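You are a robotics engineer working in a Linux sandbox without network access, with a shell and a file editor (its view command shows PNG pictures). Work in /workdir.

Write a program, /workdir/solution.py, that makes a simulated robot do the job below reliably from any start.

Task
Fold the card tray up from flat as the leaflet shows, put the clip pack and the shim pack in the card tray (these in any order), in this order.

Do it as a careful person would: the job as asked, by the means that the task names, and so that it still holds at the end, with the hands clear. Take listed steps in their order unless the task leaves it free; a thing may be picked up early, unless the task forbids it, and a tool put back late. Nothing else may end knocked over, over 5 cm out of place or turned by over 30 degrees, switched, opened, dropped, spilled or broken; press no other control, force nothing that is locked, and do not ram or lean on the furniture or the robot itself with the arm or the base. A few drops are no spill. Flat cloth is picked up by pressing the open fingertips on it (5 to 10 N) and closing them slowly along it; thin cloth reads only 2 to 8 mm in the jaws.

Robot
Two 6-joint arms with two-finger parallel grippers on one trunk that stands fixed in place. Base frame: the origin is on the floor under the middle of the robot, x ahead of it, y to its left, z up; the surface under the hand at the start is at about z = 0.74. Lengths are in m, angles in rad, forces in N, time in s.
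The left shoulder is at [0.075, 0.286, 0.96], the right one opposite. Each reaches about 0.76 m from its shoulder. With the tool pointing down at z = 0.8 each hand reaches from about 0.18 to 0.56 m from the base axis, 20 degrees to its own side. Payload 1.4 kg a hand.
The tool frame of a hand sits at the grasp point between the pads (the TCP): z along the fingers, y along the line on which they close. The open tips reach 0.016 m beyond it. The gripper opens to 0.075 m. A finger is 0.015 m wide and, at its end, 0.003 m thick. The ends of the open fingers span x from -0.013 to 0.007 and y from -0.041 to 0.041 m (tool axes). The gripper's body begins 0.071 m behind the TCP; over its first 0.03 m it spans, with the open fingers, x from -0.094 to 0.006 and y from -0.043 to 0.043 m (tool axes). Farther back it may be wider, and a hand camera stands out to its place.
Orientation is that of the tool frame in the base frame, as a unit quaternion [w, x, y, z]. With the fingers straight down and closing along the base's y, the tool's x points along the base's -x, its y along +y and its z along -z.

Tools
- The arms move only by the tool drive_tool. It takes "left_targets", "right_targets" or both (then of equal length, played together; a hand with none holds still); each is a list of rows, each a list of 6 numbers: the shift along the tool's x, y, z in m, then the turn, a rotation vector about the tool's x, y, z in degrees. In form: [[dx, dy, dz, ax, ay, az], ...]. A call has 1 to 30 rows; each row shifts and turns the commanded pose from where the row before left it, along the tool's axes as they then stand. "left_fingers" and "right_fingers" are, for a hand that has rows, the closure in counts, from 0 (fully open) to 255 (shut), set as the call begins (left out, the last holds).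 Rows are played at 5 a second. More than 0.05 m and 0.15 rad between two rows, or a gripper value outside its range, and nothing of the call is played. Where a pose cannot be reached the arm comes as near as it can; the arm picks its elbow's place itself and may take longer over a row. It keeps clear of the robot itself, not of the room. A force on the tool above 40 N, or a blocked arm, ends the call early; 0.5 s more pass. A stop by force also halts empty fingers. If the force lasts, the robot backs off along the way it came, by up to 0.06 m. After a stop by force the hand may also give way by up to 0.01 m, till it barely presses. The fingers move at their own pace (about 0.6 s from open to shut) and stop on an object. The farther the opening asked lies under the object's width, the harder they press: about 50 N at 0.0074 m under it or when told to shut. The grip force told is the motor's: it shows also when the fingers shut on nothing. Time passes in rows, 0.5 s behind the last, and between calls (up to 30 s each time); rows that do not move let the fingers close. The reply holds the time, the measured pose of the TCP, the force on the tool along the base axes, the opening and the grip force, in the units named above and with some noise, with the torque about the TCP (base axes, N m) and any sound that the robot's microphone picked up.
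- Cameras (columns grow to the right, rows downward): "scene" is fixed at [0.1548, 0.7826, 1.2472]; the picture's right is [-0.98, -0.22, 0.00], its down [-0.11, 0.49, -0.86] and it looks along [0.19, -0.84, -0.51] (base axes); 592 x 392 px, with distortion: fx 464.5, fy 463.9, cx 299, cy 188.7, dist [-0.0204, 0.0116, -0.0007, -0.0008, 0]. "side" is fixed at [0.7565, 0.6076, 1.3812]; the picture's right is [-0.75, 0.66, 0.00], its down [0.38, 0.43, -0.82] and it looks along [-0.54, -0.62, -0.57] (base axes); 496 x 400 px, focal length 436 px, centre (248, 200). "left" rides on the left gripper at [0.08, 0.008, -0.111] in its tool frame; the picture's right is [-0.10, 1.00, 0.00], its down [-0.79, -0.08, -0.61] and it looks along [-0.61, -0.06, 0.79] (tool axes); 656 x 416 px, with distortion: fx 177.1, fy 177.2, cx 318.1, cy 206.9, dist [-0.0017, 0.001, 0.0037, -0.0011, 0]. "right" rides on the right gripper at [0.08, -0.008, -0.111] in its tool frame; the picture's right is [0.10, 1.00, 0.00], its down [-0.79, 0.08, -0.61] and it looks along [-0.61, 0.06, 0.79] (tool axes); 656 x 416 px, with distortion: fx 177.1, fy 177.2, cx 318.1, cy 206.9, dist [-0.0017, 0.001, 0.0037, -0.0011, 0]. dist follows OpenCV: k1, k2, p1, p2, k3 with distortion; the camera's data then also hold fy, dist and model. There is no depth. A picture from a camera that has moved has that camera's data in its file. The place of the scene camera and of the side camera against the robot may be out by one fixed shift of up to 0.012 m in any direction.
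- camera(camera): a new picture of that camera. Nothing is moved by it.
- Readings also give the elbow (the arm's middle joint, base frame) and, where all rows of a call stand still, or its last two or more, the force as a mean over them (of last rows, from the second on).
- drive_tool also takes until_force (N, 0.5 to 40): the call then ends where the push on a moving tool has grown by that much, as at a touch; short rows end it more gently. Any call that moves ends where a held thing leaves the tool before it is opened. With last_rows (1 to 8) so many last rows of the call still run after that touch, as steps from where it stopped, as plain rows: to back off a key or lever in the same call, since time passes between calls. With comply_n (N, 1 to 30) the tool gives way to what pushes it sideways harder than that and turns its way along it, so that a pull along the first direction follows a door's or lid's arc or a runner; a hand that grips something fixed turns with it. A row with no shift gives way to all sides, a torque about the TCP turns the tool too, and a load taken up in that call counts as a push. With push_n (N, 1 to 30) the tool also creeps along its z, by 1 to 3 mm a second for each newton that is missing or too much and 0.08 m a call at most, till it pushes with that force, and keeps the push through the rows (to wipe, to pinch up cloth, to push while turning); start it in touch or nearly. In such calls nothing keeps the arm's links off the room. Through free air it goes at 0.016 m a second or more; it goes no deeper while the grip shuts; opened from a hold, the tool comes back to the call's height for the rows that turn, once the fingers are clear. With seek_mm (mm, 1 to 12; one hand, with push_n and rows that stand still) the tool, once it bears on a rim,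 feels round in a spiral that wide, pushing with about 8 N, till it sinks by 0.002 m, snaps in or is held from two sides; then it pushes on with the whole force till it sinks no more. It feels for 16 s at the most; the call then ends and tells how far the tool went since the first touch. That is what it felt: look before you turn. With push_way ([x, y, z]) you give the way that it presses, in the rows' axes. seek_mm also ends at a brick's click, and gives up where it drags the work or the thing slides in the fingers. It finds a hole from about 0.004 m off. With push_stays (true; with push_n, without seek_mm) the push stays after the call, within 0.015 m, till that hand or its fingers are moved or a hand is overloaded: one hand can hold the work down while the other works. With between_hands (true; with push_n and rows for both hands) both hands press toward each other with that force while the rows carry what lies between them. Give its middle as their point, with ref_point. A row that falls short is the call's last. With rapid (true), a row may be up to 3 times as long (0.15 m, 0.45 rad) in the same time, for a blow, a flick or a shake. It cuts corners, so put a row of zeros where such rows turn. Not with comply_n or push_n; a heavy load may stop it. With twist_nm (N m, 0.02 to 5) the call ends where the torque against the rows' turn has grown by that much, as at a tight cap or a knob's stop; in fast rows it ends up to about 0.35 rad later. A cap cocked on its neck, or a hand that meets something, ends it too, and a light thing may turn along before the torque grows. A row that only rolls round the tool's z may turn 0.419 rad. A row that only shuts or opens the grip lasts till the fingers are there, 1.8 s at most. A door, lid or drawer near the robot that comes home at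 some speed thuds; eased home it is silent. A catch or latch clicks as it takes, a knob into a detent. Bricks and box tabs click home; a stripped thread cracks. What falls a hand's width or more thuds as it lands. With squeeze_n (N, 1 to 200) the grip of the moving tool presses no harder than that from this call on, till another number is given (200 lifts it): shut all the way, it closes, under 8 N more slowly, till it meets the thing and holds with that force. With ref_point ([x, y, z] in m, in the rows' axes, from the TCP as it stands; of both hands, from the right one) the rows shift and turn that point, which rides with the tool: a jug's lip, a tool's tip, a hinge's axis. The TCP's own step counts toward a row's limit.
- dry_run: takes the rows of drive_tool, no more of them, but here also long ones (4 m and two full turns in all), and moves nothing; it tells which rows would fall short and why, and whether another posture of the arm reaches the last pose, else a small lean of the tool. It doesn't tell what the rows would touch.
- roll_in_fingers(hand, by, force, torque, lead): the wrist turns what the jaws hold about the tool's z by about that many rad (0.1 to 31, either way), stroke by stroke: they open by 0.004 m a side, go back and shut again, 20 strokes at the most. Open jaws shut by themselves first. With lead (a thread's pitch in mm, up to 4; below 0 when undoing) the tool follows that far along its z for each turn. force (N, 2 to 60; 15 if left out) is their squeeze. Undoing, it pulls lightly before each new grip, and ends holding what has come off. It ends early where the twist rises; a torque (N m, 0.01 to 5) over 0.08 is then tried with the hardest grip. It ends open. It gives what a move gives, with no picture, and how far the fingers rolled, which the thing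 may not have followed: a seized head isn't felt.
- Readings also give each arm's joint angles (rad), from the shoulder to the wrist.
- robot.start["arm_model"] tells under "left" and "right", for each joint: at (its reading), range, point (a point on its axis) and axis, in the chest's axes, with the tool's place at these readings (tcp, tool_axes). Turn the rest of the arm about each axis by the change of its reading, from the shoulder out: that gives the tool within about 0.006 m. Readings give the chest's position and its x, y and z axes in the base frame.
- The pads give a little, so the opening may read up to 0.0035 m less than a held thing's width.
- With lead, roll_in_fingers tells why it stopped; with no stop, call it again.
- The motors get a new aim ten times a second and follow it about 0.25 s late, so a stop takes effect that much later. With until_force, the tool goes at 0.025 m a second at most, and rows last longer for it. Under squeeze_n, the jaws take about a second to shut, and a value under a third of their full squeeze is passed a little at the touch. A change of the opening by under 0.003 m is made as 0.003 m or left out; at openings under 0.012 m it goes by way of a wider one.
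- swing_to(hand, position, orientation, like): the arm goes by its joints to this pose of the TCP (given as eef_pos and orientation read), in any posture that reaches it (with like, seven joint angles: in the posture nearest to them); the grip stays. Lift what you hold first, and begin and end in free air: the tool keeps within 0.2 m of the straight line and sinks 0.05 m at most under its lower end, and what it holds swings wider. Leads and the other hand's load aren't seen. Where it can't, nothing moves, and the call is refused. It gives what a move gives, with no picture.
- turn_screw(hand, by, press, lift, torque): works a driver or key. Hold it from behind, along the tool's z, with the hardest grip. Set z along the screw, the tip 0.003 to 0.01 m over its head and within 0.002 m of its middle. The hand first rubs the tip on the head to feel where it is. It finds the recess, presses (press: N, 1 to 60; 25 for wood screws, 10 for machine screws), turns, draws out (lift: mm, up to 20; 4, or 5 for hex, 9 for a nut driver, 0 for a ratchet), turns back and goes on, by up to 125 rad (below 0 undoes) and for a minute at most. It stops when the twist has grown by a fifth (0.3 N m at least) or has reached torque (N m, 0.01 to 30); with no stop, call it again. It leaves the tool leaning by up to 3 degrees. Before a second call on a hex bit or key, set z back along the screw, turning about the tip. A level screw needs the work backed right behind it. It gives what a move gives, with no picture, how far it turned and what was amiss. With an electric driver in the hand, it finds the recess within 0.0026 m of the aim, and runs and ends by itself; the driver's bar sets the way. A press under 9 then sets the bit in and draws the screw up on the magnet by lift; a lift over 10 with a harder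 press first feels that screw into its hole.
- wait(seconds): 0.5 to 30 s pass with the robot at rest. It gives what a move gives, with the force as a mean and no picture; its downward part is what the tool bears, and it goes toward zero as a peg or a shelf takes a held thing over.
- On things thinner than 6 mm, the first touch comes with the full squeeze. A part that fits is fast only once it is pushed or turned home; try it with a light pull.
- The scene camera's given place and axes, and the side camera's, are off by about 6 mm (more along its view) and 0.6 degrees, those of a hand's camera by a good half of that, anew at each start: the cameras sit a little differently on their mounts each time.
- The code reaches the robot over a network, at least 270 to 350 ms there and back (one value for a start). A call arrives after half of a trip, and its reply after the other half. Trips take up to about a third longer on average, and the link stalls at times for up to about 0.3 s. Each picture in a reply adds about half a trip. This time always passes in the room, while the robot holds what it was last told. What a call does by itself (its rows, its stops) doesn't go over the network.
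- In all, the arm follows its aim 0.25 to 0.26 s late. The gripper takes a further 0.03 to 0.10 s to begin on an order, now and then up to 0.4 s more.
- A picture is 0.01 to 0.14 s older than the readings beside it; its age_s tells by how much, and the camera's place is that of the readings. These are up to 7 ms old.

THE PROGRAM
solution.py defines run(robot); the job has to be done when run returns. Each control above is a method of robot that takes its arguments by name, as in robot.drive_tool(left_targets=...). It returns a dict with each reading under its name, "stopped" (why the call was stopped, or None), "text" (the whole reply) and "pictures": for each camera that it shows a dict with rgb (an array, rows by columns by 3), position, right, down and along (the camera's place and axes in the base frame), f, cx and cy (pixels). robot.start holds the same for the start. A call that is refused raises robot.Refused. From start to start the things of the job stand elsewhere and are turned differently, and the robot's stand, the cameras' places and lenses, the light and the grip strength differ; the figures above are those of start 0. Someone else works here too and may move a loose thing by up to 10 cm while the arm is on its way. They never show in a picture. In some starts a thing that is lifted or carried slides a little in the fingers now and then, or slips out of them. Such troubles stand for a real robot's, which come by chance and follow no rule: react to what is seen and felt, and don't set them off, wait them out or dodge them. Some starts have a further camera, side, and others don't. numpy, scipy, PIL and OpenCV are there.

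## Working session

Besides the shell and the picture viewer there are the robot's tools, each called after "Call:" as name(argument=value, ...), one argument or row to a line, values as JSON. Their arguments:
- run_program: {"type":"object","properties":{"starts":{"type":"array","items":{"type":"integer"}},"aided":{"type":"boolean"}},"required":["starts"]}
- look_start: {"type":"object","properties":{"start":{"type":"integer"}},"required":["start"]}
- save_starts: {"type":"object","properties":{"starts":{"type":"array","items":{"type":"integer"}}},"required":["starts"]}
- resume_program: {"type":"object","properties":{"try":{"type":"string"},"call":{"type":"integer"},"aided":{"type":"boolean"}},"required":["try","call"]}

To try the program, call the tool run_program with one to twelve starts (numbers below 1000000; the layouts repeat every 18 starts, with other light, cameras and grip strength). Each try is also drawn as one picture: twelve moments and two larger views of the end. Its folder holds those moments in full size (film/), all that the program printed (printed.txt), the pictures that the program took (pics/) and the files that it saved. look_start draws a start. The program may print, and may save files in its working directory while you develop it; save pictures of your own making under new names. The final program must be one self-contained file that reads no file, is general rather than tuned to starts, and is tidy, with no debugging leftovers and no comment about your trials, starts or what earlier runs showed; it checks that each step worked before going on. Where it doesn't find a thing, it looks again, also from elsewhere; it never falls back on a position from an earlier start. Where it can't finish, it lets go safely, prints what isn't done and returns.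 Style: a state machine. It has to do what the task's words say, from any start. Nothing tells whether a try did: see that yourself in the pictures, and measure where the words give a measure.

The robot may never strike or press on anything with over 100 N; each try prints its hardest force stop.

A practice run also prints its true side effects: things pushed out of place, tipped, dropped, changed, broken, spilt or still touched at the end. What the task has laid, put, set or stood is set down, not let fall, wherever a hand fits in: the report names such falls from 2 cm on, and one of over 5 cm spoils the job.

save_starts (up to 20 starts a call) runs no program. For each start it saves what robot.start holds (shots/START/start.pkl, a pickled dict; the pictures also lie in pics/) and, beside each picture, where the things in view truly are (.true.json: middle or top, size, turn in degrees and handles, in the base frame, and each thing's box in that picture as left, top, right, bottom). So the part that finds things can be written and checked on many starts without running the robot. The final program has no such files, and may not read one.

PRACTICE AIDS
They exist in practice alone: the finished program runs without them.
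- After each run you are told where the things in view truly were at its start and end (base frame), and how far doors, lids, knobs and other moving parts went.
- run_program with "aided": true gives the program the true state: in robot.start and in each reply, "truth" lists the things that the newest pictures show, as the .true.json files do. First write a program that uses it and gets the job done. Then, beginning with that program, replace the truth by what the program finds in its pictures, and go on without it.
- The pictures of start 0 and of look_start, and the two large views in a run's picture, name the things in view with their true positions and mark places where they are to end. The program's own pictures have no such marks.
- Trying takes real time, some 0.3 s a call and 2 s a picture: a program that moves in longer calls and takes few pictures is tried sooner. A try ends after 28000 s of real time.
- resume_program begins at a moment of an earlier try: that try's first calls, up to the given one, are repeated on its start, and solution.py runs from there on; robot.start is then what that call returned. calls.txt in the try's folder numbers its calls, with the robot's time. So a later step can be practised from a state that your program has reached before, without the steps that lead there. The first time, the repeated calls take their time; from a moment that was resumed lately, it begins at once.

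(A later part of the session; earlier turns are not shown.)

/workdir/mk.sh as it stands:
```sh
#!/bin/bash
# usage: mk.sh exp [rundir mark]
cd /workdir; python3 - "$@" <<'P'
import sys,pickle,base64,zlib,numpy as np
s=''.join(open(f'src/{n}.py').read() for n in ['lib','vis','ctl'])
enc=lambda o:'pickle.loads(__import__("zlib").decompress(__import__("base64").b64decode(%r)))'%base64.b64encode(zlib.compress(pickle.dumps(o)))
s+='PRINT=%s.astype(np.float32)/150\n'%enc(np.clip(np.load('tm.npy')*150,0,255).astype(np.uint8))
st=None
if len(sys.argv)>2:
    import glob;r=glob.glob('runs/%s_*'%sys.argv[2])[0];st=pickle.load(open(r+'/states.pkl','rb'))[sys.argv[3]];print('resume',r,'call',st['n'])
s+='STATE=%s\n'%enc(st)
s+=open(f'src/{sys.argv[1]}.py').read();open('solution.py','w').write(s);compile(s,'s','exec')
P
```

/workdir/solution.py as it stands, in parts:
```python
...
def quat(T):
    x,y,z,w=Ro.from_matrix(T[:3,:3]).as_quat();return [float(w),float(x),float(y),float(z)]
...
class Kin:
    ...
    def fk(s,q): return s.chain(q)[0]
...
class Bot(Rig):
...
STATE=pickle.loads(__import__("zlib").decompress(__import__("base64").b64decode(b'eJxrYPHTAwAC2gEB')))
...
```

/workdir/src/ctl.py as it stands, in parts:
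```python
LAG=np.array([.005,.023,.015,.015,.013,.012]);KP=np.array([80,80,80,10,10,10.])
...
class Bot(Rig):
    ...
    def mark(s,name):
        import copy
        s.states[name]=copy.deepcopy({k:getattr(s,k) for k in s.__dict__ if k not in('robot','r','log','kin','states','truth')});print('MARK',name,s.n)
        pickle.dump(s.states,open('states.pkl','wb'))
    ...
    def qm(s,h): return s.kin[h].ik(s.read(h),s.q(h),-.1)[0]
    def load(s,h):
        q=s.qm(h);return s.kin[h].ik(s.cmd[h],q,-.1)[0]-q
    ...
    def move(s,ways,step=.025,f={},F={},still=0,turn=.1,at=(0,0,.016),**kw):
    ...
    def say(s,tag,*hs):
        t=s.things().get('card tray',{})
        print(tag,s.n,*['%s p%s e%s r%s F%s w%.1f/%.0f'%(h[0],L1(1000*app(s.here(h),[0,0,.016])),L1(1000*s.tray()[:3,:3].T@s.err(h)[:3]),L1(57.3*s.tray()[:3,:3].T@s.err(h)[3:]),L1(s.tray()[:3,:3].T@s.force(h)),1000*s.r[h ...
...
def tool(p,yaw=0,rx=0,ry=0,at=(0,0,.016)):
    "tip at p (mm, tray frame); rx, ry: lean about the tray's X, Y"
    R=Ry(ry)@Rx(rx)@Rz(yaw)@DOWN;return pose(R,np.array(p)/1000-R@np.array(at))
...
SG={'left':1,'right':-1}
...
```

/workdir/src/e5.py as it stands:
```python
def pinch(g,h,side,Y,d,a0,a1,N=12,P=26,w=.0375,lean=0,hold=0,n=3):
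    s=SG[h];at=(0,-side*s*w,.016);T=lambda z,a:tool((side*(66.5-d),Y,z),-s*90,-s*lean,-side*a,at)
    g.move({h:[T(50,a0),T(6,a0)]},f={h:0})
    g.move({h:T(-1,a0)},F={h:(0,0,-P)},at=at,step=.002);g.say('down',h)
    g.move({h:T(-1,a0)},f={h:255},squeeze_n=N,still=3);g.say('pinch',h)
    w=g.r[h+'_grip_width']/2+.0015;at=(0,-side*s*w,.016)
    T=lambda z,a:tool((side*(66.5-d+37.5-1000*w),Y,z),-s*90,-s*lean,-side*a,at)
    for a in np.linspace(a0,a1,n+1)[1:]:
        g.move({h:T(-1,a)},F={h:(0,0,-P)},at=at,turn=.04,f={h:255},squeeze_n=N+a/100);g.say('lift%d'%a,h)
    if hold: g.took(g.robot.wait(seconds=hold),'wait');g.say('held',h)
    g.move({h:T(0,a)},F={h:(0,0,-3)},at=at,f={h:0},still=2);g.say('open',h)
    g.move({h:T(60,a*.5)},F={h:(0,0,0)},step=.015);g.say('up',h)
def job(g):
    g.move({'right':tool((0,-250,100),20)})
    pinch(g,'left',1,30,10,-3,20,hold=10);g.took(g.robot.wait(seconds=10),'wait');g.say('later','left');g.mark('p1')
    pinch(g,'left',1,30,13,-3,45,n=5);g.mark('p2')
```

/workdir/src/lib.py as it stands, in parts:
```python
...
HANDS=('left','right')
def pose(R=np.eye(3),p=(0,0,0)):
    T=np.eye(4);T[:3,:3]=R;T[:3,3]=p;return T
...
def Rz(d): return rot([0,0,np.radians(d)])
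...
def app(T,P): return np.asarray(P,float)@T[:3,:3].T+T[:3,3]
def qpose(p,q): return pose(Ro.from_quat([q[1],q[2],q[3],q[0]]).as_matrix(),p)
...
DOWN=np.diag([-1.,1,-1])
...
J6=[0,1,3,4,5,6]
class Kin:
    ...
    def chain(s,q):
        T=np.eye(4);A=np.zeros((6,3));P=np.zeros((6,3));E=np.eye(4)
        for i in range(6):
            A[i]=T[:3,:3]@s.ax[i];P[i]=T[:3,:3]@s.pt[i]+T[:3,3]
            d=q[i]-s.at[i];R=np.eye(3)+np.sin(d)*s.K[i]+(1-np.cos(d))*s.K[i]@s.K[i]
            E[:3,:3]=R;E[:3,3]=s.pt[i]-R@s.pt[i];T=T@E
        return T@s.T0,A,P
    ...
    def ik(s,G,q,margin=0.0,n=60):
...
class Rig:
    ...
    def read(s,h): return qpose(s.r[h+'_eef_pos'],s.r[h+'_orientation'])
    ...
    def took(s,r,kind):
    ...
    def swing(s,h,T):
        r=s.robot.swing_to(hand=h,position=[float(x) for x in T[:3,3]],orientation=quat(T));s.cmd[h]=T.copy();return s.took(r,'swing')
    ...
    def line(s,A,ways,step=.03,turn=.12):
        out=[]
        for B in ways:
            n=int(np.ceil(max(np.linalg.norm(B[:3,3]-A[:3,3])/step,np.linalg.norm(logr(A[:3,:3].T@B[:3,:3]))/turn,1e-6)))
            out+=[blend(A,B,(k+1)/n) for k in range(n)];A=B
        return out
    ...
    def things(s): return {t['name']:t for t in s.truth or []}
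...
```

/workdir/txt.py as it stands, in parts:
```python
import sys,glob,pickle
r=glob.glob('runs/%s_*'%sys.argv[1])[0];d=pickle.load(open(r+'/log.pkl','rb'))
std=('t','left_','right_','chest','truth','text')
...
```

Call:
run_program(
  starts=[6],
  aided=true,
)

```text
start 6: the program ran to its end; ended at 170 s after 444 calls; force stops 0; side effects: none; picture: runs/018_start6/film.png
truly, at the start (base frame, m): card tray middle [0.438, -0.08, 0.741], turned -90.0 degrees; clip pack middle [0.43, 0.351, 0.753], turned -19.0 degrees; card tray inside top [0.442, -0.08, 0.743], turned -90.0 degrees; shim pack middle [0.593, -0.368, 0.751], turned -32.0 degrees; card tray right front ear middle [0.34, -0.214, 0.741], turned to 0.0 degrees (shut 90.0, open 0.0); card tray front wall middle [0.34, -0.079, 0.741], turned to 0.0 degrees (shut 90.0, open 0.0); card tray right outer wall middle [0.437, -0.22, 0.741], turned to 0.0 degrees (shut 90.0, open 0.0); card tray right wall top middle [0.437, -0.255, 0.741], turned to 0.0 degrees (shut 90.0, open 0.0); card tray right inner wall middle [0.437, -0.289, 0.741], turned to 0.0 degrees (shut 90.0, open 0.0); card tray left front ear middle [0.342, 0.056, 0.741], turned to 0.0 degrees (shut 90.0, open 0.0); card tray right back ear middle [0.534, -0.215, 0.741], turned to 0.0 degrees (shut 90.0, open 0.0); card tray back wall middle [0.536, -0.08, 0.741], turned to 0.0 degrees (shut 90.0, open 0.0); card tray left outer wall middle [0.439, 0.06, 0.741], turned to 0.0 degrees (shut 90.0, open 0.0); card tray left wall top middle [0.439, 0.095, 0.741], turned to 0.0 degrees (shut 90.0, open 0.0); card tray left inner wall middle [0.439, 0.129, 0.741], turned to 0.0 degrees (shut 90.0, open 0.0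); card tray left back ear middle [0.535, 0.054, 0.741], turned to 0.0 degrees (shut 90.0, open 0.0)
truly, at the end (base frame, m): card tray middle [0.438, -0.08, 0.741], turned -90.0 degrees; clip pack middle [0.43, 0.351, 0.753], turned -19.0 degrees; card tray inside top [0.442, -0.08, 0.743], turned -90.0 degrees; shim pack middle [0.593, -0.368, 0.751], turned -32.0 degrees; card tray right front ear middle [0.34, -0.214, 0.741], turned to 0.0 degrees (shut 90.0, open 0.0); card tray right inner wall middle [0.437, -0.289, 0.741], turned to 0.0 degrees (shut 90.0, open 0.0); card tray right wall top middle [0.437, -0.255, 0.741], turned to 0.0 degrees (shut 90.0, open 0.0); card tray right outer wall middle [0.437, -0.22, 0.741], turned to 0.0 degrees (shut 90.0, open 0.0); card tray left inner wall middle [0.439, 0.129, 0.741], turned to 0.0 degrees (shut 90.0, open 0.0); card tray right back ear middle [0.534, -0.215, 0.741], turned to 0.0 degrees (shut 90.0, open 0.0); card tray front wall middle [0.34, -0.079, 0.741], turned to 0.0 degrees (shut 90.0, open 0.0); card tray left wall top middle [0.439, 0.095, 0.741], turned to 0.0 degrees (shut 90.0, open 0.0); card tray left front ear middle [0.342, 0.056, 0.741], turned to 0.0 degrees (shut 90.0, open 0.0); card tray left outer wall middle [0.439, 0.06, 0.741], turned to 0.0 degrees (shut 90.0, open 0.0); card tray back wall middle [0.536, -0.08, 0.741], turned to 0.0 degrees (shut 90.0, open 0.0); card tray left back ear middle [0.535, 0.054, 0.741], turned to 0.0 degrees (shut 90.0, open 0.0)
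truly, parts that move: card tray right front ear turns from 90 (shut) to 0 (open) degrees: 0 at the start, 0 to 0 on the way, 0 at the end; card tray front wall turns from 90 (shut) to 0 (open) degrees: 0 at the start, 0 to 0 on the way, 0 at the end; card tray right outer wall turns from 90 (shut) to 0 (open) degrees: 0 at the start, 0 to 0 on the way, 0 at the end; card tray right wall top turns from 90 (shut) to 0 (open) degrees: 0 at the start, 0 to 0 on the way, 0 at the end; card tray right inner wall turns from 90 (shut) to 0 (open) degrees: 0 at the start, 0 to 0 on the way, 0 at the end; card tray left front ear turns from 90 (shut) to 0 (open) degrees: 0 at the start, 0 to 0 on the way, 0 at the end; card tray right back ear turns from 90 (shut) to 0 (open) degrees: 0 at the start, 0 to 0 on the way, 0 at the end; card tray back wall turns from 90 (shut) to 0 (open) degrees: 0 at the start, 0 to 0 on the way, 0 at the end
```

```bash
cd /workdir; python3 - <<'P'
import pickle,glob,re,collections
o,m,q=pickle.load(open(glob.glob('runs/018*')[0]+'/dry.pkl','rb'))
c=collections.Counter(tuple(re.findall(r'\(row \d+: ([^;]*);',t)) for f,P,t in o)
for k,v in c.most_common(): print(v,k)
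for f,P,t in o[:3]: print(re.sub(r'row [\d, ]+ \(','(',t))
P
```

```text
188 ()
116 ("the arm would meet the robot's body",)
63 ('the arm would meet the other arm',)
36 ('joint 4 at its end (1 is at the shoulder)',)
12 ('the arm would meet the other arm', 'joint 4 at its end (1 is at the shoulder)')
6 ("the arm can't take that pose from this posture",)
5 ('joint 4 at its end (1 is at the shoulder)', 'the arm would meet the other arm')
5 ('the arm would meet the other arm', 'the arm would meet the other arm')
3 ('joint 6 at its end (1 is at the shoulder)',)
2 ('the arm would meet the other arm', "the arm can't take that pose from this posture")
2 ('joint 3 at its end (1 is at the shoulder)',)
1 ('joint 4 at its end (1 is at the shoulder)', 'joint 4 at its end (1 is at the shoulder)')
1 ("the arm can't take that pose from this posture", 'joint 4 at its end (1 is at the shoulder)')
every row is in reach
left hand would fall short: (row 21: joint 4 at its end (1 is at the shoulder); short by 0.007 m and 0.0 rad; no clear posture reaches the last pose from here; it does with the tool turned by [-0.244, -0.017, 0.087] rad about the base axes)
right hand would fall short: (row 26: the arm would meet the other arm; short by 0.005 m and 0.0 rad; another posture of the arm reaches the last pose)
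left hand would fall short: (row 22: the arm would meet the other arm; short by 0.006 m and 0.0 rad; another posture of the arm reaches the last pose)
right hand would fall short: (row 24: joint 4 at its end (1 is at the shoulder); short by 0.005 m and 0.0 rad; no clear posture reaches the last pose from here; it does with the tool turned by [0.262, 0.052, 0.0] rad about the base axes)
```

```bash
cd /workdir; cat > an7.py <<'P'
exec(open('src/lib.py').read())
import glob,re
o,m,q0=pickle.load(open(glob.glob('runs/018*')[0]+'/dry.pkl','rb'))
A=[];B=[]
for f,P,t in o:
    if np.allclose(P['right'][0],P['right'][-1]): continue
    if 'other arm' in t:
        r=re.findall(r'(\w+) hand would.*?\(row (\d+): the arm would meet the other',t);k=min(int(x[1]) for x in r)-1
        A.append((f,r[0][0][0],k,*np.round(1000*(P['left'][k]-P['right'][k])[:3,3]).astype(int).tolist()))
    elif 'every' in t: B.append((f,*np.round(1000*(P['left'][-1]-P['right'][-1])[:3,3]).astype(int).tolist()))
print(A[:40]);print(B[:40])
P
python3 an7.py
```

```text
[(0, 'r', 25, 117, 36, 3), (0, 'l', 21, -123, 85, 29), (0, 'l', 22, -81, 73, -24), (0, 'l', 24, -73, 49, 45), (0, 'r', 23, -92, 61, 26), (0, 'r', 26, -36, 24, 49), (0, 'l', 19, 11, 109, 40), (0, 'r', 23, -59, 61, 4), (0, 'l', 17, -87, 134, -21), (0, 'l', 25, -18, 36, 48), (0, 'l', 24, 18, 49, -40), (0, 'l', 24, -132, 49, -36), (0, 'l', 18, 60, 121, -11), (0, 'l', 23, -79, 61, -6), (0, 'l', 21, -120, 85, 19), (0, 'r', 27, -7, 12, 2), (0, 'l', 28, 96, 0, 13), (0, 'r', 27, -42, 12, -23), (0, 'l', 23, 63, 61, -34), (0, 'l', 22, -34, 73, -66), (0, 'l', 18, 34, 121, -51), (0, 'l', 24, -51, 49, -18), (0, 'l', 28, -51, 0, -40), (0, 'l', 18, -12, 121, -8), (0, 'l', 16, -8, 146, -35), (0, 'r', 25, -95, 36, 19), (0, 'l', 24, -35, 49, -12), (0, 'l',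 23, -153, 61, 32), (0, 'l', 22, -117, 73, -69), (0, 'r', 19, 82, 109, -42), (0, 'r', 27, -29, 12, -37), (0, 'l', 20, 95, 97, -38), (0, 'l', 11, 49, 206, -49), (0, 'r', 22, -64, 73, 24), (0, 'l', 25, 145, 36, 1), (0, 'l', 21, -20, 85, -17), (0, 'l', 25, 16, 36, 7), (0, 'l', 16, -98, 146, 32), (0, 'l', 21, 84, 85, 44), (0, 'l', 17, 88, 134, 8)]
[(0, 80, 0, 23), (0, 22, 0, 2), (0, -15, 0, -22), (0, -17, 0, -10), (0, -33, 0, 41), (0, -75, 0, -37), (0, 20, 0, 19), (0, 16, 0, 11), (0, 17, 0, 23), (0, -96, 0, -51), (0, -182, 0, -62), (0, 39, 0, -33), (0, -24, 0, -6), (0, -100, 0, 6), (0, 117, 0, -27), (0, 13, 0, -25), (0, -40, 0, -16), (0, 113, 0, 27), (0, 17, 0, 7), (0, -58, 0, 51), (0, -147, 0, -24), (0, -1, 0, -34), (0, -53, 0, -39), (0, -6, 0, -26), (0, 20, 0, -7), (0, 71, 0, 13), (0, 78, 0, 0), (0, -18, 0, 17), (0, 2, 0, -12), (0, -1, 0, -58), (0, -25, 0, -22), (0, 164, 0, 33), (0, 69, 0, 5), (0, 10, 0, -42), (0, -15, 0, 12), (0, 104, 0, -68), (0, -27, 0, 23), (0, 25, 0, 77), (0, -115, 0, 4), (0, 58, 0, -59)]
```

```bash
cd /workdir; cat > an7.py <<'P'
exec(open('src/lib.py').read())
import glob,re
o,m,q0=pickle.load(open(glob.glob('runs/018*')[0]+'/dry.pkl','rb'))
K={h:Kin(m[h],np.array([0,0,.96])) for h in HANDS}
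def pts(h,T):
    q=q0[h]
    q,e=K[h].ik(T,q,0,100);T,A,P=K[h].chain(q)
    arm=[P[2]+(P[3]-P[2])*t for t in(0,.3,.6,.8,1)]+[(P[3]+P[4])/2,P[4],P[5]]
    return np.array(arm),T,e
D=[];Bd=[]
for f,P,t in o:
    if np.allclose(P['right'][0],P['right'][-1]):
        r=re.findall(r"\(row (\d+): the arm would meet the robot's body; short by (\S+)",t)
        if r and int(r[0][0])>1:
            T=P['left'][int(r[0][0])-1].copy();T[0,3]+=float(r[0][1]);Bd.append((f,T))
        continue
    if 'other arm' in t and 'joint' not in t:
        r=re.findall(r'(\w+) hand would.*?\(row (\d+): the arm would meet the other',t);k=min(int(x[1]) for x in r)-1;y=1
    elif 'every' in t: k=28;y=0
    else: continue
    a,b=pts('left',P['left'][k]),pts('right',P['right'][k])
    if max(a[2],b[2])<1e-3: D.append((y,a,b))
print(len(D),len(Bd))
def gap(x,a,b):
    G=np.array([[x[8],0,-.09],[x[9],x[10],-.12],[x[9],-x[10],-.12]]);r=np.r_[x[:8],x[11],x[12],x[12]]
    A=np.vstack([a[0],app(a[1],G)]);B=np.vstack([b[0],app(b[1],G)])
    d=np.linalg.norm(A[:,None]-B[None],axis=2)-r[:,None]-r[None];d[8:,8:]=1
    return d.min()
f=lambda x:np.r_[[gap(x,a,b)+.003 if y else min(0,gap(x,a,b)) for y,a,b in D],(x-x0)*.1]
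x0=np.r_[[.045]*8,-.05,-.02,.04,.045,.035]
s=least_squares(f,x0,loss='soft_l1',f_scale=.005);print(s.x);r=f(s.x)[:len(D)];y=np.array([d[0] for d in D]);print(np.sort(r[y==1]*1000).round(),np.sort(r[y==0]*1000).round()[:15])
def sup(x,T):
    G=x[1:].reshape(-1,3);G=np.vstack([G,G*[1,-1,1]]);W=app(T,G)
    return np.maximum(W[:,0]-.15,W[:,2]-x[0]).min()
for fo in(0,255):
    B=[T for f_,T in Bd if f_==fo]
    x0=np.r_[.92,0.02,.04,-.07,-.094,.043,-.08,0,.07,-.11,-.07,.07,-.11,.03,.03,-.15,.007,.04,.016]
    s=least_squares(lambda x:np.r_[[sup(x,T) for T in B],(x-x0)*.05],x0,loss='soft_l1',f_scale=.003);print(s.x[0],s.x[1:].reshape(-1,3).round(3).tolist(),np.sort(s.fun[:len(B)]*1000).round())
P
python3 an7.py
```

```text
253 115
[ 0.045   0.0455  0.0313 -0.0092 -0.0311  0.0019  0.0411 -0.0091 -0.0768  0.0664  0.044   0.0214  0.0038]
[-9. -7. -7. -4. -2. -1. -0.  0.  0.  0.  1.  2.  2.  3.  3.  4.  5.  7.  8.  9. 10. 10. 10. 11. 12. 13. 13. 13. 14. 14. 14. 15. 15. 15. 16. 16. 17. 17. 19. 20. 20. 20. 22. 25. 25. 26. 26. 26. 27.
 27. 28. 29. 32. 34. 34. 34. 35. 35. 36. 38. 40. 40. 46. 47. 47. 52. 67.] [-69. -49. -48. -46. -44. -43. -40. -38. -34. -32. -31. -29. -27. -25. -25.]
0.890142888536368 [[0.033, 0.048, -0.06], [-0.094, 0.043, -0.08], [0.008, 0.075, -0.078], [-0.106, 0.071, -0.06], [0.101, 0.012, -0.145], [0.009, 0.058, 0.018]] [-7. -7. -6. -6. -6. -5. -4. -3. -3. -3. -3. -2. -2. -2. -2. -2. -1. -1. -1. -1. -1. -1. -1. -1. -1. -0. -0. -0. -0. -0. -0. -0.  0.  0.  1.  1.  1.  2.  2.  2.  2.  2.  2.  2.  3.  3.  3.  3.  4.
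  4.  4.  4.  4.  5.  5.  5.  6.  7.  9.]
0.9085912389918803 [[-0.007, 0.026, -0.053], [-0.122, 0.037, -0.08], [-0.003, 0.057, -0.104], [-0.066, 0.038, -0.103], [0.086, 0.026, -0.164], [0.022, 0.016, 0.001]] [-19. -16. -10.  -9.  -6.  -6.  -5.  -4.  -3.  -3.  -3.  -3.  -2.  -2.  -2.  -1.  -1.  -1.  -1.  -1.  -1.  -1.  -1.  -1.  -0.  -0.  -0.  -0.  -0.   0.   0.   0.   0.   1.   1.   1.   1.   1.   1.
   1.   1.   2.   3.   3.   5.   5.   6.   7.   9.  10.  10.  11.  16.  16.  23.  36.]
```

```bash
cd /workdir; cat > src/hull.py <<'P'
def hull(w,n=5):
    t=np.linspace(0,1,n);P=[]
    def box(a,b):
        for s in t:
            (x0,x1,y0,y1,z)=np.array(a)+(np.array(b)-a)*s
            P.extend((x,y,z) for x in np.linspace(x0,x1,5) for y in np.linspace(y0,y1,3))
    for s in(1,-1):
        box((3,7,s*w/2,s*(w/2+3),16),(-90,7,s*w/2,s*(w/2+20),-55));box((-98,7,s*w/2,s*(w/2+30),-58),(-98,7,s*w/2,s*(w/2+30),-72))
    box((-94,6,-43,43,-71),(-94,6,-43,43,-101));box((-75,30,-45,45,-101),(-50,30,-35,35,-170));box((55,98,-22,22,-98),(55,105,-22,22,-150))
    return np.array(P)/1000
P
cat > sim.py <<'P'
import sys,pickle,numpy as np
from scipy.spatial import cKDTree
exec(open('solution.py').read());exec(open('src/hull.py').read())
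S=pickle.load(open('shots/6/start.pkl','rb'));S['truth']=[]
class Fake:
    start=S;Refused=Exception
    def wait(s,**k): return g.r
g=Bot(Fake(),STATE);g.r=dict(S,text='',stopped=None);W={h:75 for h in HANDS};rec={h:[] for h in HANDS};last={h:(g.goal[h],g.qd[h]) for h in HANDS}
so=Bot.solve
def solve(s,h,T,q):
    try: q=so(s,h,T,q)
    except Abort as e: print('   ',e)
    rec[h].append((T,q));return q
def arm(h,T,q):
    _,A,P=g.kin[h].chain(q);return np.array([P[2]+(P[3]-P[2])*t for t in np.linspace(0,1,8)]+[(P[3]+P[4])/2,P[4],P[5]])
def play(s,paths,fingers={},**kw):
    for h,f in fingers.items(): W[h]=75*(1-f/255) if kw.get('squeeze_n',200)>30 else 62
    m=dict(jl=9,jc=9,body=9,table=9,hh=9)
    for h,p in paths.items():
        q=last[h][1]
        for T in p:
            q,e=g.kin[h].ik(T,q);r=g.kin[h].rng;m['jc']=min(m['jc'],np.minimum(q-r[:,0],r[:,1]-q).min());P=app(T,hull(W[h]));m['body']=min(m['body'],np.maximum(P[:,0]-.155,P[:,2]-.91).min())
        s.cmd[h]=p[-1]
    for k in range(max(len(r) for r in rec.values())):
        C={}
        for h in HANDS:
            if k<len(rec[h]):
                last[h]=T,q=rec[h][k];r=g.kin[h].rng;m['jl']=min(m['jl'],np.minimum(q-r[:,0],r[:,1]-q).min());H=hull(W[h]);m['table']=min(m['table'],app(T,H[H[:,2]<-.01])[:,2].min()-.743)
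            T,q=last[h];C[h]=(app(T,hull(W[h])),arm(h,T,q))
        d=lambda a,b:cKDTree(a).query(b)[0].min();(a,b),(c,e)=C.values()
        m['hh']=min(m['hh'],d(a,c),d(a,e)-.04,d(b,c)-.04,d(b,e)-.08)
    for h in HANDS:
        rec[h].clear();T=g.kin[h].fk(last[h][1]);s.r[h+'_eef_pos']=T[:3,3];s.r[h+'_orientation']=quat(T);s.r[h+'_joint angles']=np.insert(last[h][1],2,0);s.r[h+'_grip_width']=W[h]/1000
    s.n+=1;bad=m['jl']<.08 or m['jc']<.02 or m['body']<.01 or m['table']<.008 or m['hh']<.015
    if bad or '-v' in sys.argv: print(s.n,'BAD' if bad else '',list(paths),' '.join('%s %.3f'%x for x in m.items()))
    return s.r
Bot.solve=solve;Bot.play=play;Bot.look=Bot.cam=Bot.mark=Bot.save=lambda *a,**k:None;Bot.say=lambda s,t,*a:print('  ',t,s.n) if '-v' in sys.argv else None;Bot.took=lambda *a:None
job(g);print('done',g.n)
P
sed -i "s/pinch(g,'left',1,30,10,-3,20,hold=10)/pinch(g,'left',1,30,10,-3,20,hold=10,lean=22)/; s/pinch(g,'left',1,30,13,-3,45,n=5)/pinch(g,'left',1,30,13,-3,45,n=5,lean=22)/" src/e5.py; ./mk.sh e5 014 cal; python3 sim.py
```

```text
resume runs/014_start6 call 30
done 49
```

Call:
resume_program(
  try="runs/014_start6",
  call=30,
  aided=true,
)

```text
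start 6: the program ran to its end; ended at 123 s after 17 calls; force stops 0; side effects: ct tray back is still touched; picture: runs/019_start6/film.png
truly, at the start (base frame, m): card tray middle [0.438, -0.08, 0.741], turned -90.0 degrees; clip pack middle [0.43, 0.351, 0.753], turned -19.0 degrees; card tray inside top [0.442, -0.08, 0.743], turned -90.0 degrees; shim pack middle [0.593, -0.368, 0.751], turned -32.0 degrees; card tray right front ear middle [0.34, -0.214, 0.741], turned to 0.0 degrees (shut 90.0, open 0.0); card tray front wall middle [0.34, -0.079, 0.741], turned to 0.0 degrees (shut 90.0, open 0.0); card tray right outer wall middle [0.437, -0.22, 0.741], turned to 0.0 degrees (shut 90.0, open 0.0); card tray right wall top middle [0.437, -0.255, 0.741], turned to 0.0 degrees (shut 90.0, open 0.0); card tray right inner wall middle [0.437, -0.289, 0.741], turned to 0.0 degrees (shut 90.0, open 0.0); card tray left front ear middle [0.342, 0.056, 0.741], turned to 0.0 degrees (shut 90.0, open 0.0); card tray right back ear middle [0.534, -0.215, 0.741], turned to 0.0 degrees (shut 90.0, open 0.0); card tray back wall middle [0.536, -0.08, 0.741], turned to 0.0 degrees (shut 90.0, open 0.0); card tray left outer wall middle [0.439, 0.06, 0.741], turned to 0.0 degrees (shut 90.0, open 0.0); card tray left wall top middle [0.439, 0.095, 0.741], turned to 0.0 degrees (shut 90.0, open 0.0); card tray left inner wall middle [0.439, 0.129, 0.741], turned to 0.0 degrees (shut 90.0, open 0.0); card tray left back ear middle [0.535, 0.054, 0.741], turned to 0.0 degrees (shut 90.0, open 0.0)
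truly, at the end (base frame, m): card tray middle [0.407, -0.026, 0.742], turned -90.0 degrees; clip pack middle [0.43, 0.351, 0.753], turned -19.0 degrees; card tray inside top [0.411, -0.026, 0.744], turned -90.0 degrees; shim pack middle [0.593, -0.368, 0.751], turned -32.0 degrees; card tray back wall middle [0.505, -0.025, 0.745], turned to 6.4 degrees (shut 90.0, open 0.0); card tray left back ear middle [0.503, 0.11, 0.745], turned to 0.3 degrees (shut 90.0, open 0.0); card tray left outer wall middle [0.406, 0.114, 0.743], turned to 0.8 degrees (shut 90.0, open 0.0); card tray right inner wall middle [0.408, -0.235, 0.744], turned to -0.0 degrees (shut 90.0, open 0.0); card tray right wall top middle [0.408, -0.201, 0.743], turned to 0.1 degrees (shut 90.0, open 0.0); card tray left wall top middle [0.406, 0.149, 0.743], turned to -0.1 degrees (shut 90.0, open 0.0); card tray right outer wall middle [0.408, -0.166, 0.743], turned to 0.8 degrees (shut 90.0, open 0.0); card tray front wall middle [0.309, -0.027, 0.743], turned to 0.0 degrees (shut 90.0, open 0.0); card tray right back ear middle [0.504, -0.16, 0.745], turned to 0.1 degrees (shut 90.0, open 0.0); card tray left inner wall middle [0.406, 0.183, 0.744], turned to 0.1 degrees (shut 90.0, open 0.0); card tray left front ear middle [0.309, 0.108, 0.743], turned to 0.0 degrees (shut 90.0, open 0.0); card tray right front ear middle [0.311, -0.161, 0.743], turned to 0.0 degrees (shut 90.0, open 0.0)
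truly, parts that move: card tray right front ear turns from 90 (shut) to 0 (open) degrees: 0 at the start, 0 to 0 on the way, 0 at the end; card tray front wall turns from 90 (shut) to 0 (open) degrees: 0 at the start, 0 to 0 on the way, 0 at the end; card tray right outer wall turns from 90 (shut) to 0 (open) degrees: 0 at the start, 0 to 1.1 on the way, 0.8 at the end; card tray right wall top turns from 90 (shut) to 0 (open) degrees: 0 at the start, 0 to 0.1 on the way, 0.1 at the end; card tray right inner wall turns from 90 (shut) to 0 (open) degrees: 0 at the start, 0 to 0 on the way, -0 at the end; card tray left front ear turns from 90 (shut) to 0 (open) degrees: 0 at the start, 0 to 0 on the way, 0 at the end; card tray right back ear turns from 90 (shut) to 0 (open) degrees: 0 at the start, 0 to 0.1 on the way, 0.1 at the end; card tray back wall turns from 90 (shut) to 0 (open) degrees: 0 at the start, 0 to 25.7 on the way, 6.4 at the end
down 33 l p(92.7 36.7 -7.9) e(-1.4 6.0 -4.6) r(2.7 -0.8 -0.9) F(-3.5 0.6 27.5) w74.6/0 |  (406, -26, 741, -90, 0)
pinch 34 l p(92.8 36.2 -8.4) e(-1.3 5.5 -5.2) r(2.7 -0.9 -1.1) F(-4.7 2.2 28.7) w72.6/7 |  (407, -26, 741, -90, 0)
lift4 35 l p(91.4 39.9 -2.4) e(-2.2 9.6 -4.3) r(1.4 1.1 -0.1) F(3.8 -0.6 23.2) w71.4/16 | b=8 (407, -26, 741, -90, 0)
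lift12 36 l p(88.4 40.8 1.0) e(-4.3 10.5 -5.9) r(1.2 1.5 0.0) F(3.6 -1.1 23.4) w70.9/14 | b=17 (407, -26, 741, -90, 0)
lift20 37 l p(86.2 40.8 4.2) e(-5.0 10.5 -7.4) r(1.2 2.1 -0.1) F(4.9 -2.0 22.2) w70.2/9 | b=25 (407, -26, 741, -90, 0)
held 38 l p(86.2 40.8 4.4) e(-5.1 10.5 -7.3) r(1.4 1.7 -0.1) F(3.7 -1.8 22.6) w70.1/8 | b=26 (407, -25, 741, -90, 0)
open 39 l p(94.5 37.6 13.0) e(2.6 7.5 -0.0) r(0.2 -0.8 0.3) F(0.4 0.7 2.9) w74.9/0 | b=10 (407, -25, 741, -90, 0)
up 40 l p(95.8 27.0 68.8) e(2.1 -2.8 2.1) r(-0.5 -1.2 -0.3) F(-6.4 3.8 0.3) w75.0/0 | b=10 (406, -25, 741, -90, 0)
later 41 l p(91.5 31.0 67.4) e(-1.9 1.0 0.9) r(0.1 0.2 -0.2) F(-6.6 3.8 0.1) w75.0/0 | b=10 (406, -25, 741, -90, 0)
MARK p1 41
down 43 l p(86.4 30.4 -7.5) e(-4.6 -0.2 -4.3) r(2.2 -0.7 -1.6) F(-8.3 1.7 28.7) w74.4/0 | b=6 (407, -26, 749, -90, 6)
pinch 44 l p(94.7 30.6 -7.0) e(3.3 -0.0 -3.8) r(2.4 -2.6 -1.9) F(-3.9 0.8 28.1) w48.2/8 | LO=1 RO=1 b=6 (406, -26, 748, -90, 6)
lift6 45 l p(81.9 33.9 -4.7) e(-8.6 3.6 -6.4) r(1.3 1.3 -0.2) F(2.0 -2.0 22.8) w28.8/0 | LO=1 RO=1 b=6 (407, -26, 748, -90, 6)
lift16 46 l p(67.0 34.8 -7.6) e(-21.8 4.4 -13.3) r(1.5 4.2 -0.5) F(0.1 -1.7 22.2) w0.0/42 | LO=1 RO=1 b=6 (407, -26, 749, -90, 6)
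STOP 47 stopped in row 5 (left hand): the arm was blocked (hand on something outside); the commanded pose is now the measured one
  ! 47 stops so far: 1
ABORT lost left
```

```bash
cd /workdir; cat >> src/ctl.py <<'P'
def track(g):
    t=g.things().get('card tray')
    if not t: return
    e=g.things().get('card tray left outer wall'),g.things().get('card tray right outer wall');yaw=np.radians(t['yaw'])
    if all(e):
        d=np.subtract(e[0]['pivot'],e[1]['pivot']);yaw+=(np.arctan2(d[1],d[0])-yaw+np.pi/2)%np.pi-np.pi/2
    p=np.r_[t['centre'][:2],yaw]
    if hasattr(g,'tp'): g.x[:3]+=p-g.tp
    g.tp=p
P
cat > src/ops.py <<'P'
def wall(g,h,side,Y=20,lean=22,top=46):
    s=SG[h];fin=lambda w:np.array((0,-side*s*w,.016))
    T=lambda x,z,a,at:tool((side*x,Y,z),-s*90,-s*lean,-side*a,at)
    o=fin(-.0375);i=fin(.0375)
    g.move({h:[T(138,50,-5,o),T(138,5,-5,o)]},f={h:0})
    g.move({h:[T(138,-3,-5,o),T(121,-3,-5,o)]},F={h:(0,0,-3)},at=o,step=.004);g.say('slid',h)
    g.move({h:T(46,-1,-2.5,i)},F={h:(0,0,-24)},at=i,step=.001);g.say('down',h)
    g.move({h:T(46,-1,-2.5,i)},f={h:255},squeeze_n=12,still=3);g.say('pinch',h)
    w=g.r[h+'_grip_width']/2+.001;x=83.5-1000*w
    for a in np.linspace(-2,top,7)[1:]:
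        i=fin(g.r[h+'_grip_width']/2+.001)
        g.move({h:T(x,-1,a,i)},F={h:(0,0,-24)},at=i,turn=.04,f={h:255},squeeze_n=12+a/100);g.say('lift%d'%a,h)
    g.move({h:T(x,1,a,i)},F={h:(0,0,0)},at=i,f={h:0},still=2);g.say('open',h)
    g.move({h:T(x+5,60,a*.5,i)},step=.015);track(g);g.say('up',h)
def wall2(g,h,side,Y=20,lean=15,over=19):
    s=SG[h];fin=lambda w:np.array((0,-side*s*w,.016))
    T=lambda x,z,a,at:tool((side*x,Y,z),-s*90,-s*lean,-side*a,at)
    i=fin(.0375)
    g.move({h:[T(52,60,0,i),T(52,5,0,i)]},f={h:0})
    g.move({h:T(52,-1,0,i)},F={h:(0,0,-8)},at=i,step=.002);g.say('down',h)
    for w in(50,30,12):
        g.move({h:T(52+(75-w)*.15,-1,0,fin(w/2000))},F={h:(0,0,-8)},at=fin(w/2000),step=.003,f={h:255*(1-w/75)},squeeze_n=20);g.say('w%d'%w,h)
    g.move({h:T(66.5,0,0,fin(0))},f={h:255},squeeze_n=20,still=2);g.say('shut',h)
    g.move({h:T(66.5,0,over,fin(0))},F={h:(0,0,-8)},turn=.06,still=5);g.say('over',h)
    g.move({h:T(66.5,2,2,fin(0))},F={h:(0,0,0)},f={h:170},turn=.1);g.say('open',h)
    g.move({h:T(66.5,80,2,fin(0))});track(g);g.say('up',h)
P
sed -i "s/for n in \['lib','vis','ctl'\]/for n in ['lib','vis','ctl','ops']/" mk.sh
cat > src/e5.py <<'P'
def job(g):
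    g.move({'right':tool((0,-250,100),20)});track(g)
    wall(g,'left',1);g.mark('f1');wall2(g,'left',1);g.mark('f2')
    wall(g,'left',-1,lean=28);g.mark('n1');wall2(g,'left',-1);g.mark('n2')
P
./mk.sh e5 014 cal; python3 sim.py
```

```text
resume runs/014_start6 call 30
    UNREACH left 0.0115 [ 0.55  1.43  0.14  1.44  1.2  -1.04]
32 BAD ['left'] jl 0.030 jc 0.253 body 0.180 table 0.034 hh 0.111
done 73
```

```bash
cd /workdir; sed -i "s/wall(g,'left',1);/wall(g,'left',1,lean=27);/; s/T(138,50,-5,o)/T(138,30,-5,o)/" src/e5.py src/ops.py; ./mk.sh e5 014 cal; python3 sim.py
```

```text
resume runs/014_start6 call 30
done 73
```

Call:
resume_program(
  try="runs/014_start6",
  call=30,
  aided=true,
)

```text
start 6: the program ran to its end; ended at 83 s after 7 calls; force stops 0; side effects: none; picture: runs/020_start6/film.png
truly, at the start (base frame, m): card tray middle [0.438, -0.08, 0.741], turned -90.0 degrees; clip pack middle [0.43, 0.351, 0.753], turned -19.0 degrees; card tray inside top [0.442, -0.08, 0.743], turned -90.0 degrees; shim pack middle [0.593, -0.368, 0.751], turned -32.0 degrees; card tray right front ear middle [0.34, -0.214, 0.741], turned to 0.0 degrees (shut 90.0, open 0.0); card tray front wall middle [0.34, -0.079, 0.741], turned to 0.0 degrees (shut 90.0, open 0.0); card tray right outer wall middle [0.437, -0.22, 0.741], turned to 0.0 degrees (shut 90.0, open 0.0); card tray right wall top middle [0.437, -0.255, 0.741], turned to 0.0 degrees (shut 90.0, open 0.0); card tray right inner wall middle [0.437, -0.289, 0.741], turned to 0.0 degrees (shut 90.0, open 0.0); card tray left front ear middle [0.342, 0.056, 0.741], turned to 0.0 degrees (shut 90.0, open 0.0); card tray right back ear middle [0.534, -0.215, 0.741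], turned to 0.0 degrees (shut 90.0, open 0.0); card tray back wall middle [0.536, -0.08, 0.741], turned to 0.0 degrees (shut 90.0, open 0.0); card tray left outer wall middle [0.439, 0.06, 0.741], turned to 0.0 degrees (shut 90.0, open 0.0); card tray left wall top middle [0.439, 0.095, 0.741], turned to 0.0 degrees (shut 90.0, open 0.0); card tray left inner wall middle [0.439, 0.129, 0.741], turned to 0.0 degrees (shut 90.0, open 0.0); card tray left back ear middle [0.535, 0.054, 0.741], turned to 0.0 degrees (shut 90.0, open 0.0)
truly, at the end (base frame, m): card tray middle [0.412, -0.024, 0.742], turned -90.0 degrees; clip pack middle [0.43, 0.351, 0.753], turned -19.0 degrees; card tray inside top [0.416, -0.024, 0.743], turned -90.0 degrees; shim pack middle [0.593, -0.368, 0.751], turned -32.0 degrees; card tray back wall middle [0.51, -0.024, 0.742], turned to 0.7 degrees (shut 90.0, open 0.0); card tray left back ear middle [0.509, 0.11, 0.742], turned to 0.0 degrees (shut 90.0, open 0.0); card tray right inner wall middle [0.412, -0.234, 0.742], turned to -0.0 degrees (shut 90.0, open 0.0); card tray left outer wall middle [0.412, 0.116, 0.742], turned to 0.0 degrees (shut 90.0, open 0.0); card tray right wall top middle [0.412, -0.199, 0.742], turned to 0.1 degrees (shut 90.0, open 0.0); card tray left wall top middle [0.412, 0.151, 0.742], turned to -0.1 degrees (shut 90.0, open 0.0); card tray front wall middle [0.314, -0.024, 0.742], turned to 0.0 degrees (shut 90.0, open 0.0); card tray right outer wall middle [0.412, -0.164, 0.742], turned to -0.0 degrees (shut 90.0, open 0.0); card tray right back ear middle [0.508, -0.159, 0.742], turned to 0.0 degrees (shut 90.0, open 0.0); card tray left front ear middle [0.315, 0.111, 0.742], turned to 0.0 degrees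 (shut 90.0, open 0.0); card tray left inner wall middle [0.412, 0.185, 0.742], turned to 0.1 degrees (shut 90.0, open 0.0); card tray right front ear middle [0.315, -0.159, 0.742], turned to 0.0 degrees (shut 90.0, open 0.0)
truly, parts that move: card tray right front ear turns from 90 (shut) to 0 (open) degrees: 0 at the start, 0 to 0 on the way, 0 at the end; card tray front wall turns from 90 (shut) to 0 (open) degrees: 0 at the start, 0 to 0 on the way, 0 at the end; card tray right outer wall turns from 90 (shut) to 0 (open) degrees: 0 at the start, 0 to 0 on the way, -0 at the end; card tray right wall top turns from 90 (shut) to 0 (open) degrees: 0 at the start, 0 to 0.1 on the way, 0.1 at the end; card tray right inner wall turns from 90 (shut) to 0 (open) degrees: 0 at the start, 0 to 0 on the way, -0 at the end; card tray left front ear turns from 90 (shut) to 0 (open) degrees: 0 at the start, 0 to 0 on the way, 0 at the end; card tray right back ear turns from 90 (shut) to 0 (open) degrees: 0 at the start, 0 to 0 on the way, 0 at the end; card tray back wall turns from 90 (shut) to 0 (open) degrees: 0 at the start, 0 to 0.7 on the way, 0.7 at the end
slid 33 l p(95.4 22.3 0.6) e(11.3 2.4 0.3) r(-0.7 -1.4 0.8) F(8.5 -3.2 1.0) w75.0/0 |  (406, -26, 742, -90, 0)
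down 34 l p(94.6 24.7 -3.7) e(10.7 4.7 -1.1) r(0.1 -1.8 0.2) F(3.7 -1.5 21.0) w74.9/0 |  (406, -26, 741, -90, 0)
pinch 35 l p(93.1 25.2 -4.0) e(9.2 5.1 -1.3) r(0.4 -1.6 0.4) F(3.2 -1.3 21.2) w71.5/15 |  (407, -26, 741, -90, 0)
lift6 36 l p(79.1 24.2 -1.9) e(-4.1 3.9 -4.6) r(1.2 0.2 -0.1) F(-0.0 -0.4 21.2) w43.0/0 | b=1 (408, -25, 741, -90, 0)
STOP 37 stopped in row 4 (left hand): the arm was blocked (hand on something outside); the commanded pose is now the measured one
  ! 37 stops so far: 1
ABORT lost left
```

```bash
cd /workdir; cat > an8.py <<'P'
exec(open('src/lib.py').read())
import glob,sys
from PIL import Image,ImageDraw
rows=[]
for run,ns in[('004',range(1,24)),('010',range(1,24)),('002',range(1,200)),('003',range(1,30)),('016',range(47,59))]:
    d=pickle.load(open(glob.glob('runs/%s_*'%run)[0]+'/log.pkl','rb'))
    K={h:Kin(d['model'][h],np.array([0,0,.96])) for h in HANDS};prev={}
    for e in d['log']:
        if e['kind']=='cam': continue
        for h in HANDS:
            r=e['r'];q=K[h].ik(qpose(r[h+'_eef_pos'],r[h+'_orientation']),np.array(r[h+'_joint angles'])[J6],-.1)[0];qc=K[h].ik(e['cmd'][h],q,-.1)[0]
            if h in prev and e['n'] in ns and run!='016' and np.abs(q-prev[h]).max()>.02 and r[h+'_eef_pos'][2]>.775: rows.append((int(run),HANDS.index(h),*(q-prev[h]),*(qc-q),*q))
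            prev[h]=q
R=np.array(rows)
for run in(2,3,4,10):
  for h in(0,1):
    A=R[(R[:,0]==run)&(R[:,1]==h)];s='%d %d n=%d '%(run,h,len(A))
    for j in range(6):
        p=A[A[:,2+j]>.03,8+j]*1000;m=A[A[:,2+j]<-.03,8+j]*1000
        f=lambda v:'%3.0f~%1.0f'%(np.median(v),np.std(v)) if len(v) else '  -  '
        s+='| %s %s '%(f(p),f(m))
    print(s)
P
python3 an8.py
```

```text
Traceback (most recent call last):
  File "/workdir/an8.py", line 6, in <module>
    d=pickle.load(open(glob.glob('runs/%s_*'%run)[0]+'/log.pkl','rb'))
                  ~~~~^^^^^^^^^^^^^^^^^^^^^^^^^^^^^^^^^^^^^^^^^^^^^^^
FileNotFoundError: [Errno 2] No such file or directory: 'runs/002_start0/log.pkl'
```

```bash
cd /workdir; cat > src/d3.py <<'P'
def job(g):
    rg=np.random.default_rng(1);out=[]
    for h in HANDS: g.swing(h,pose(Rz(-SG[h]*20)@DOWN,[.36,SG[h]*.26,.87]))
    q0={h:g.qm(h) for h in HANDS};qc=dict(q0)
    def rec(kind):
        out.append((kind,g.r['t'],{h:(qc[h].copy(),g.qm(h)) for h in HANDS}))
    for i in range(45):
        big=i%3==0;n=4 if i%2 else 2;P={}
        for h in HANDS:
            q=q0[h]+rg.uniform(-1,1,6)*[.15,.08,.08,.15,.3,.5] if big else qc[h]+rg.uniform(-1,1,6)*LAG*2
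            P[h]=g.line(g.cmd[h],[g.kin[h].fk(q)],.1/n/1.1,.28/n);qc[h]=q
        g.play(P);rec('big' if big else 'small')
        if i%9==0: g.took(g.robot.wait(seconds=2),'wait');rec('wait')
        if i%3==2:
            amp=[[1.6,1.3,1,.7],[1.5,1.5,1.25,1.25,1,1,.7,.7],[2.5,2.2,1.9,1.6,1.3,1,.7]][i//3%3];sgn=[1,-1,1,-1] if i//3%3==0 else [1,1,-1,-1,1,1,-1,-1] if i//3%3==1 else [1,-1]*4
            g.play({h:g.line(g.cmd[h],[g.kin[h].fk(qc[h]+a*s*LAG*[1,1,1,1,1,1]) for a,s in zip(amp,sgn)]+[g.kin[h].fk(qc[h])],.049,.145) for h in HANDS});rec('dither%d'%(i//3%3))
    pickle.dump(out,open('trk.pkl','wb'))
P
./mk.sh d3
```

```text
(no output)
```

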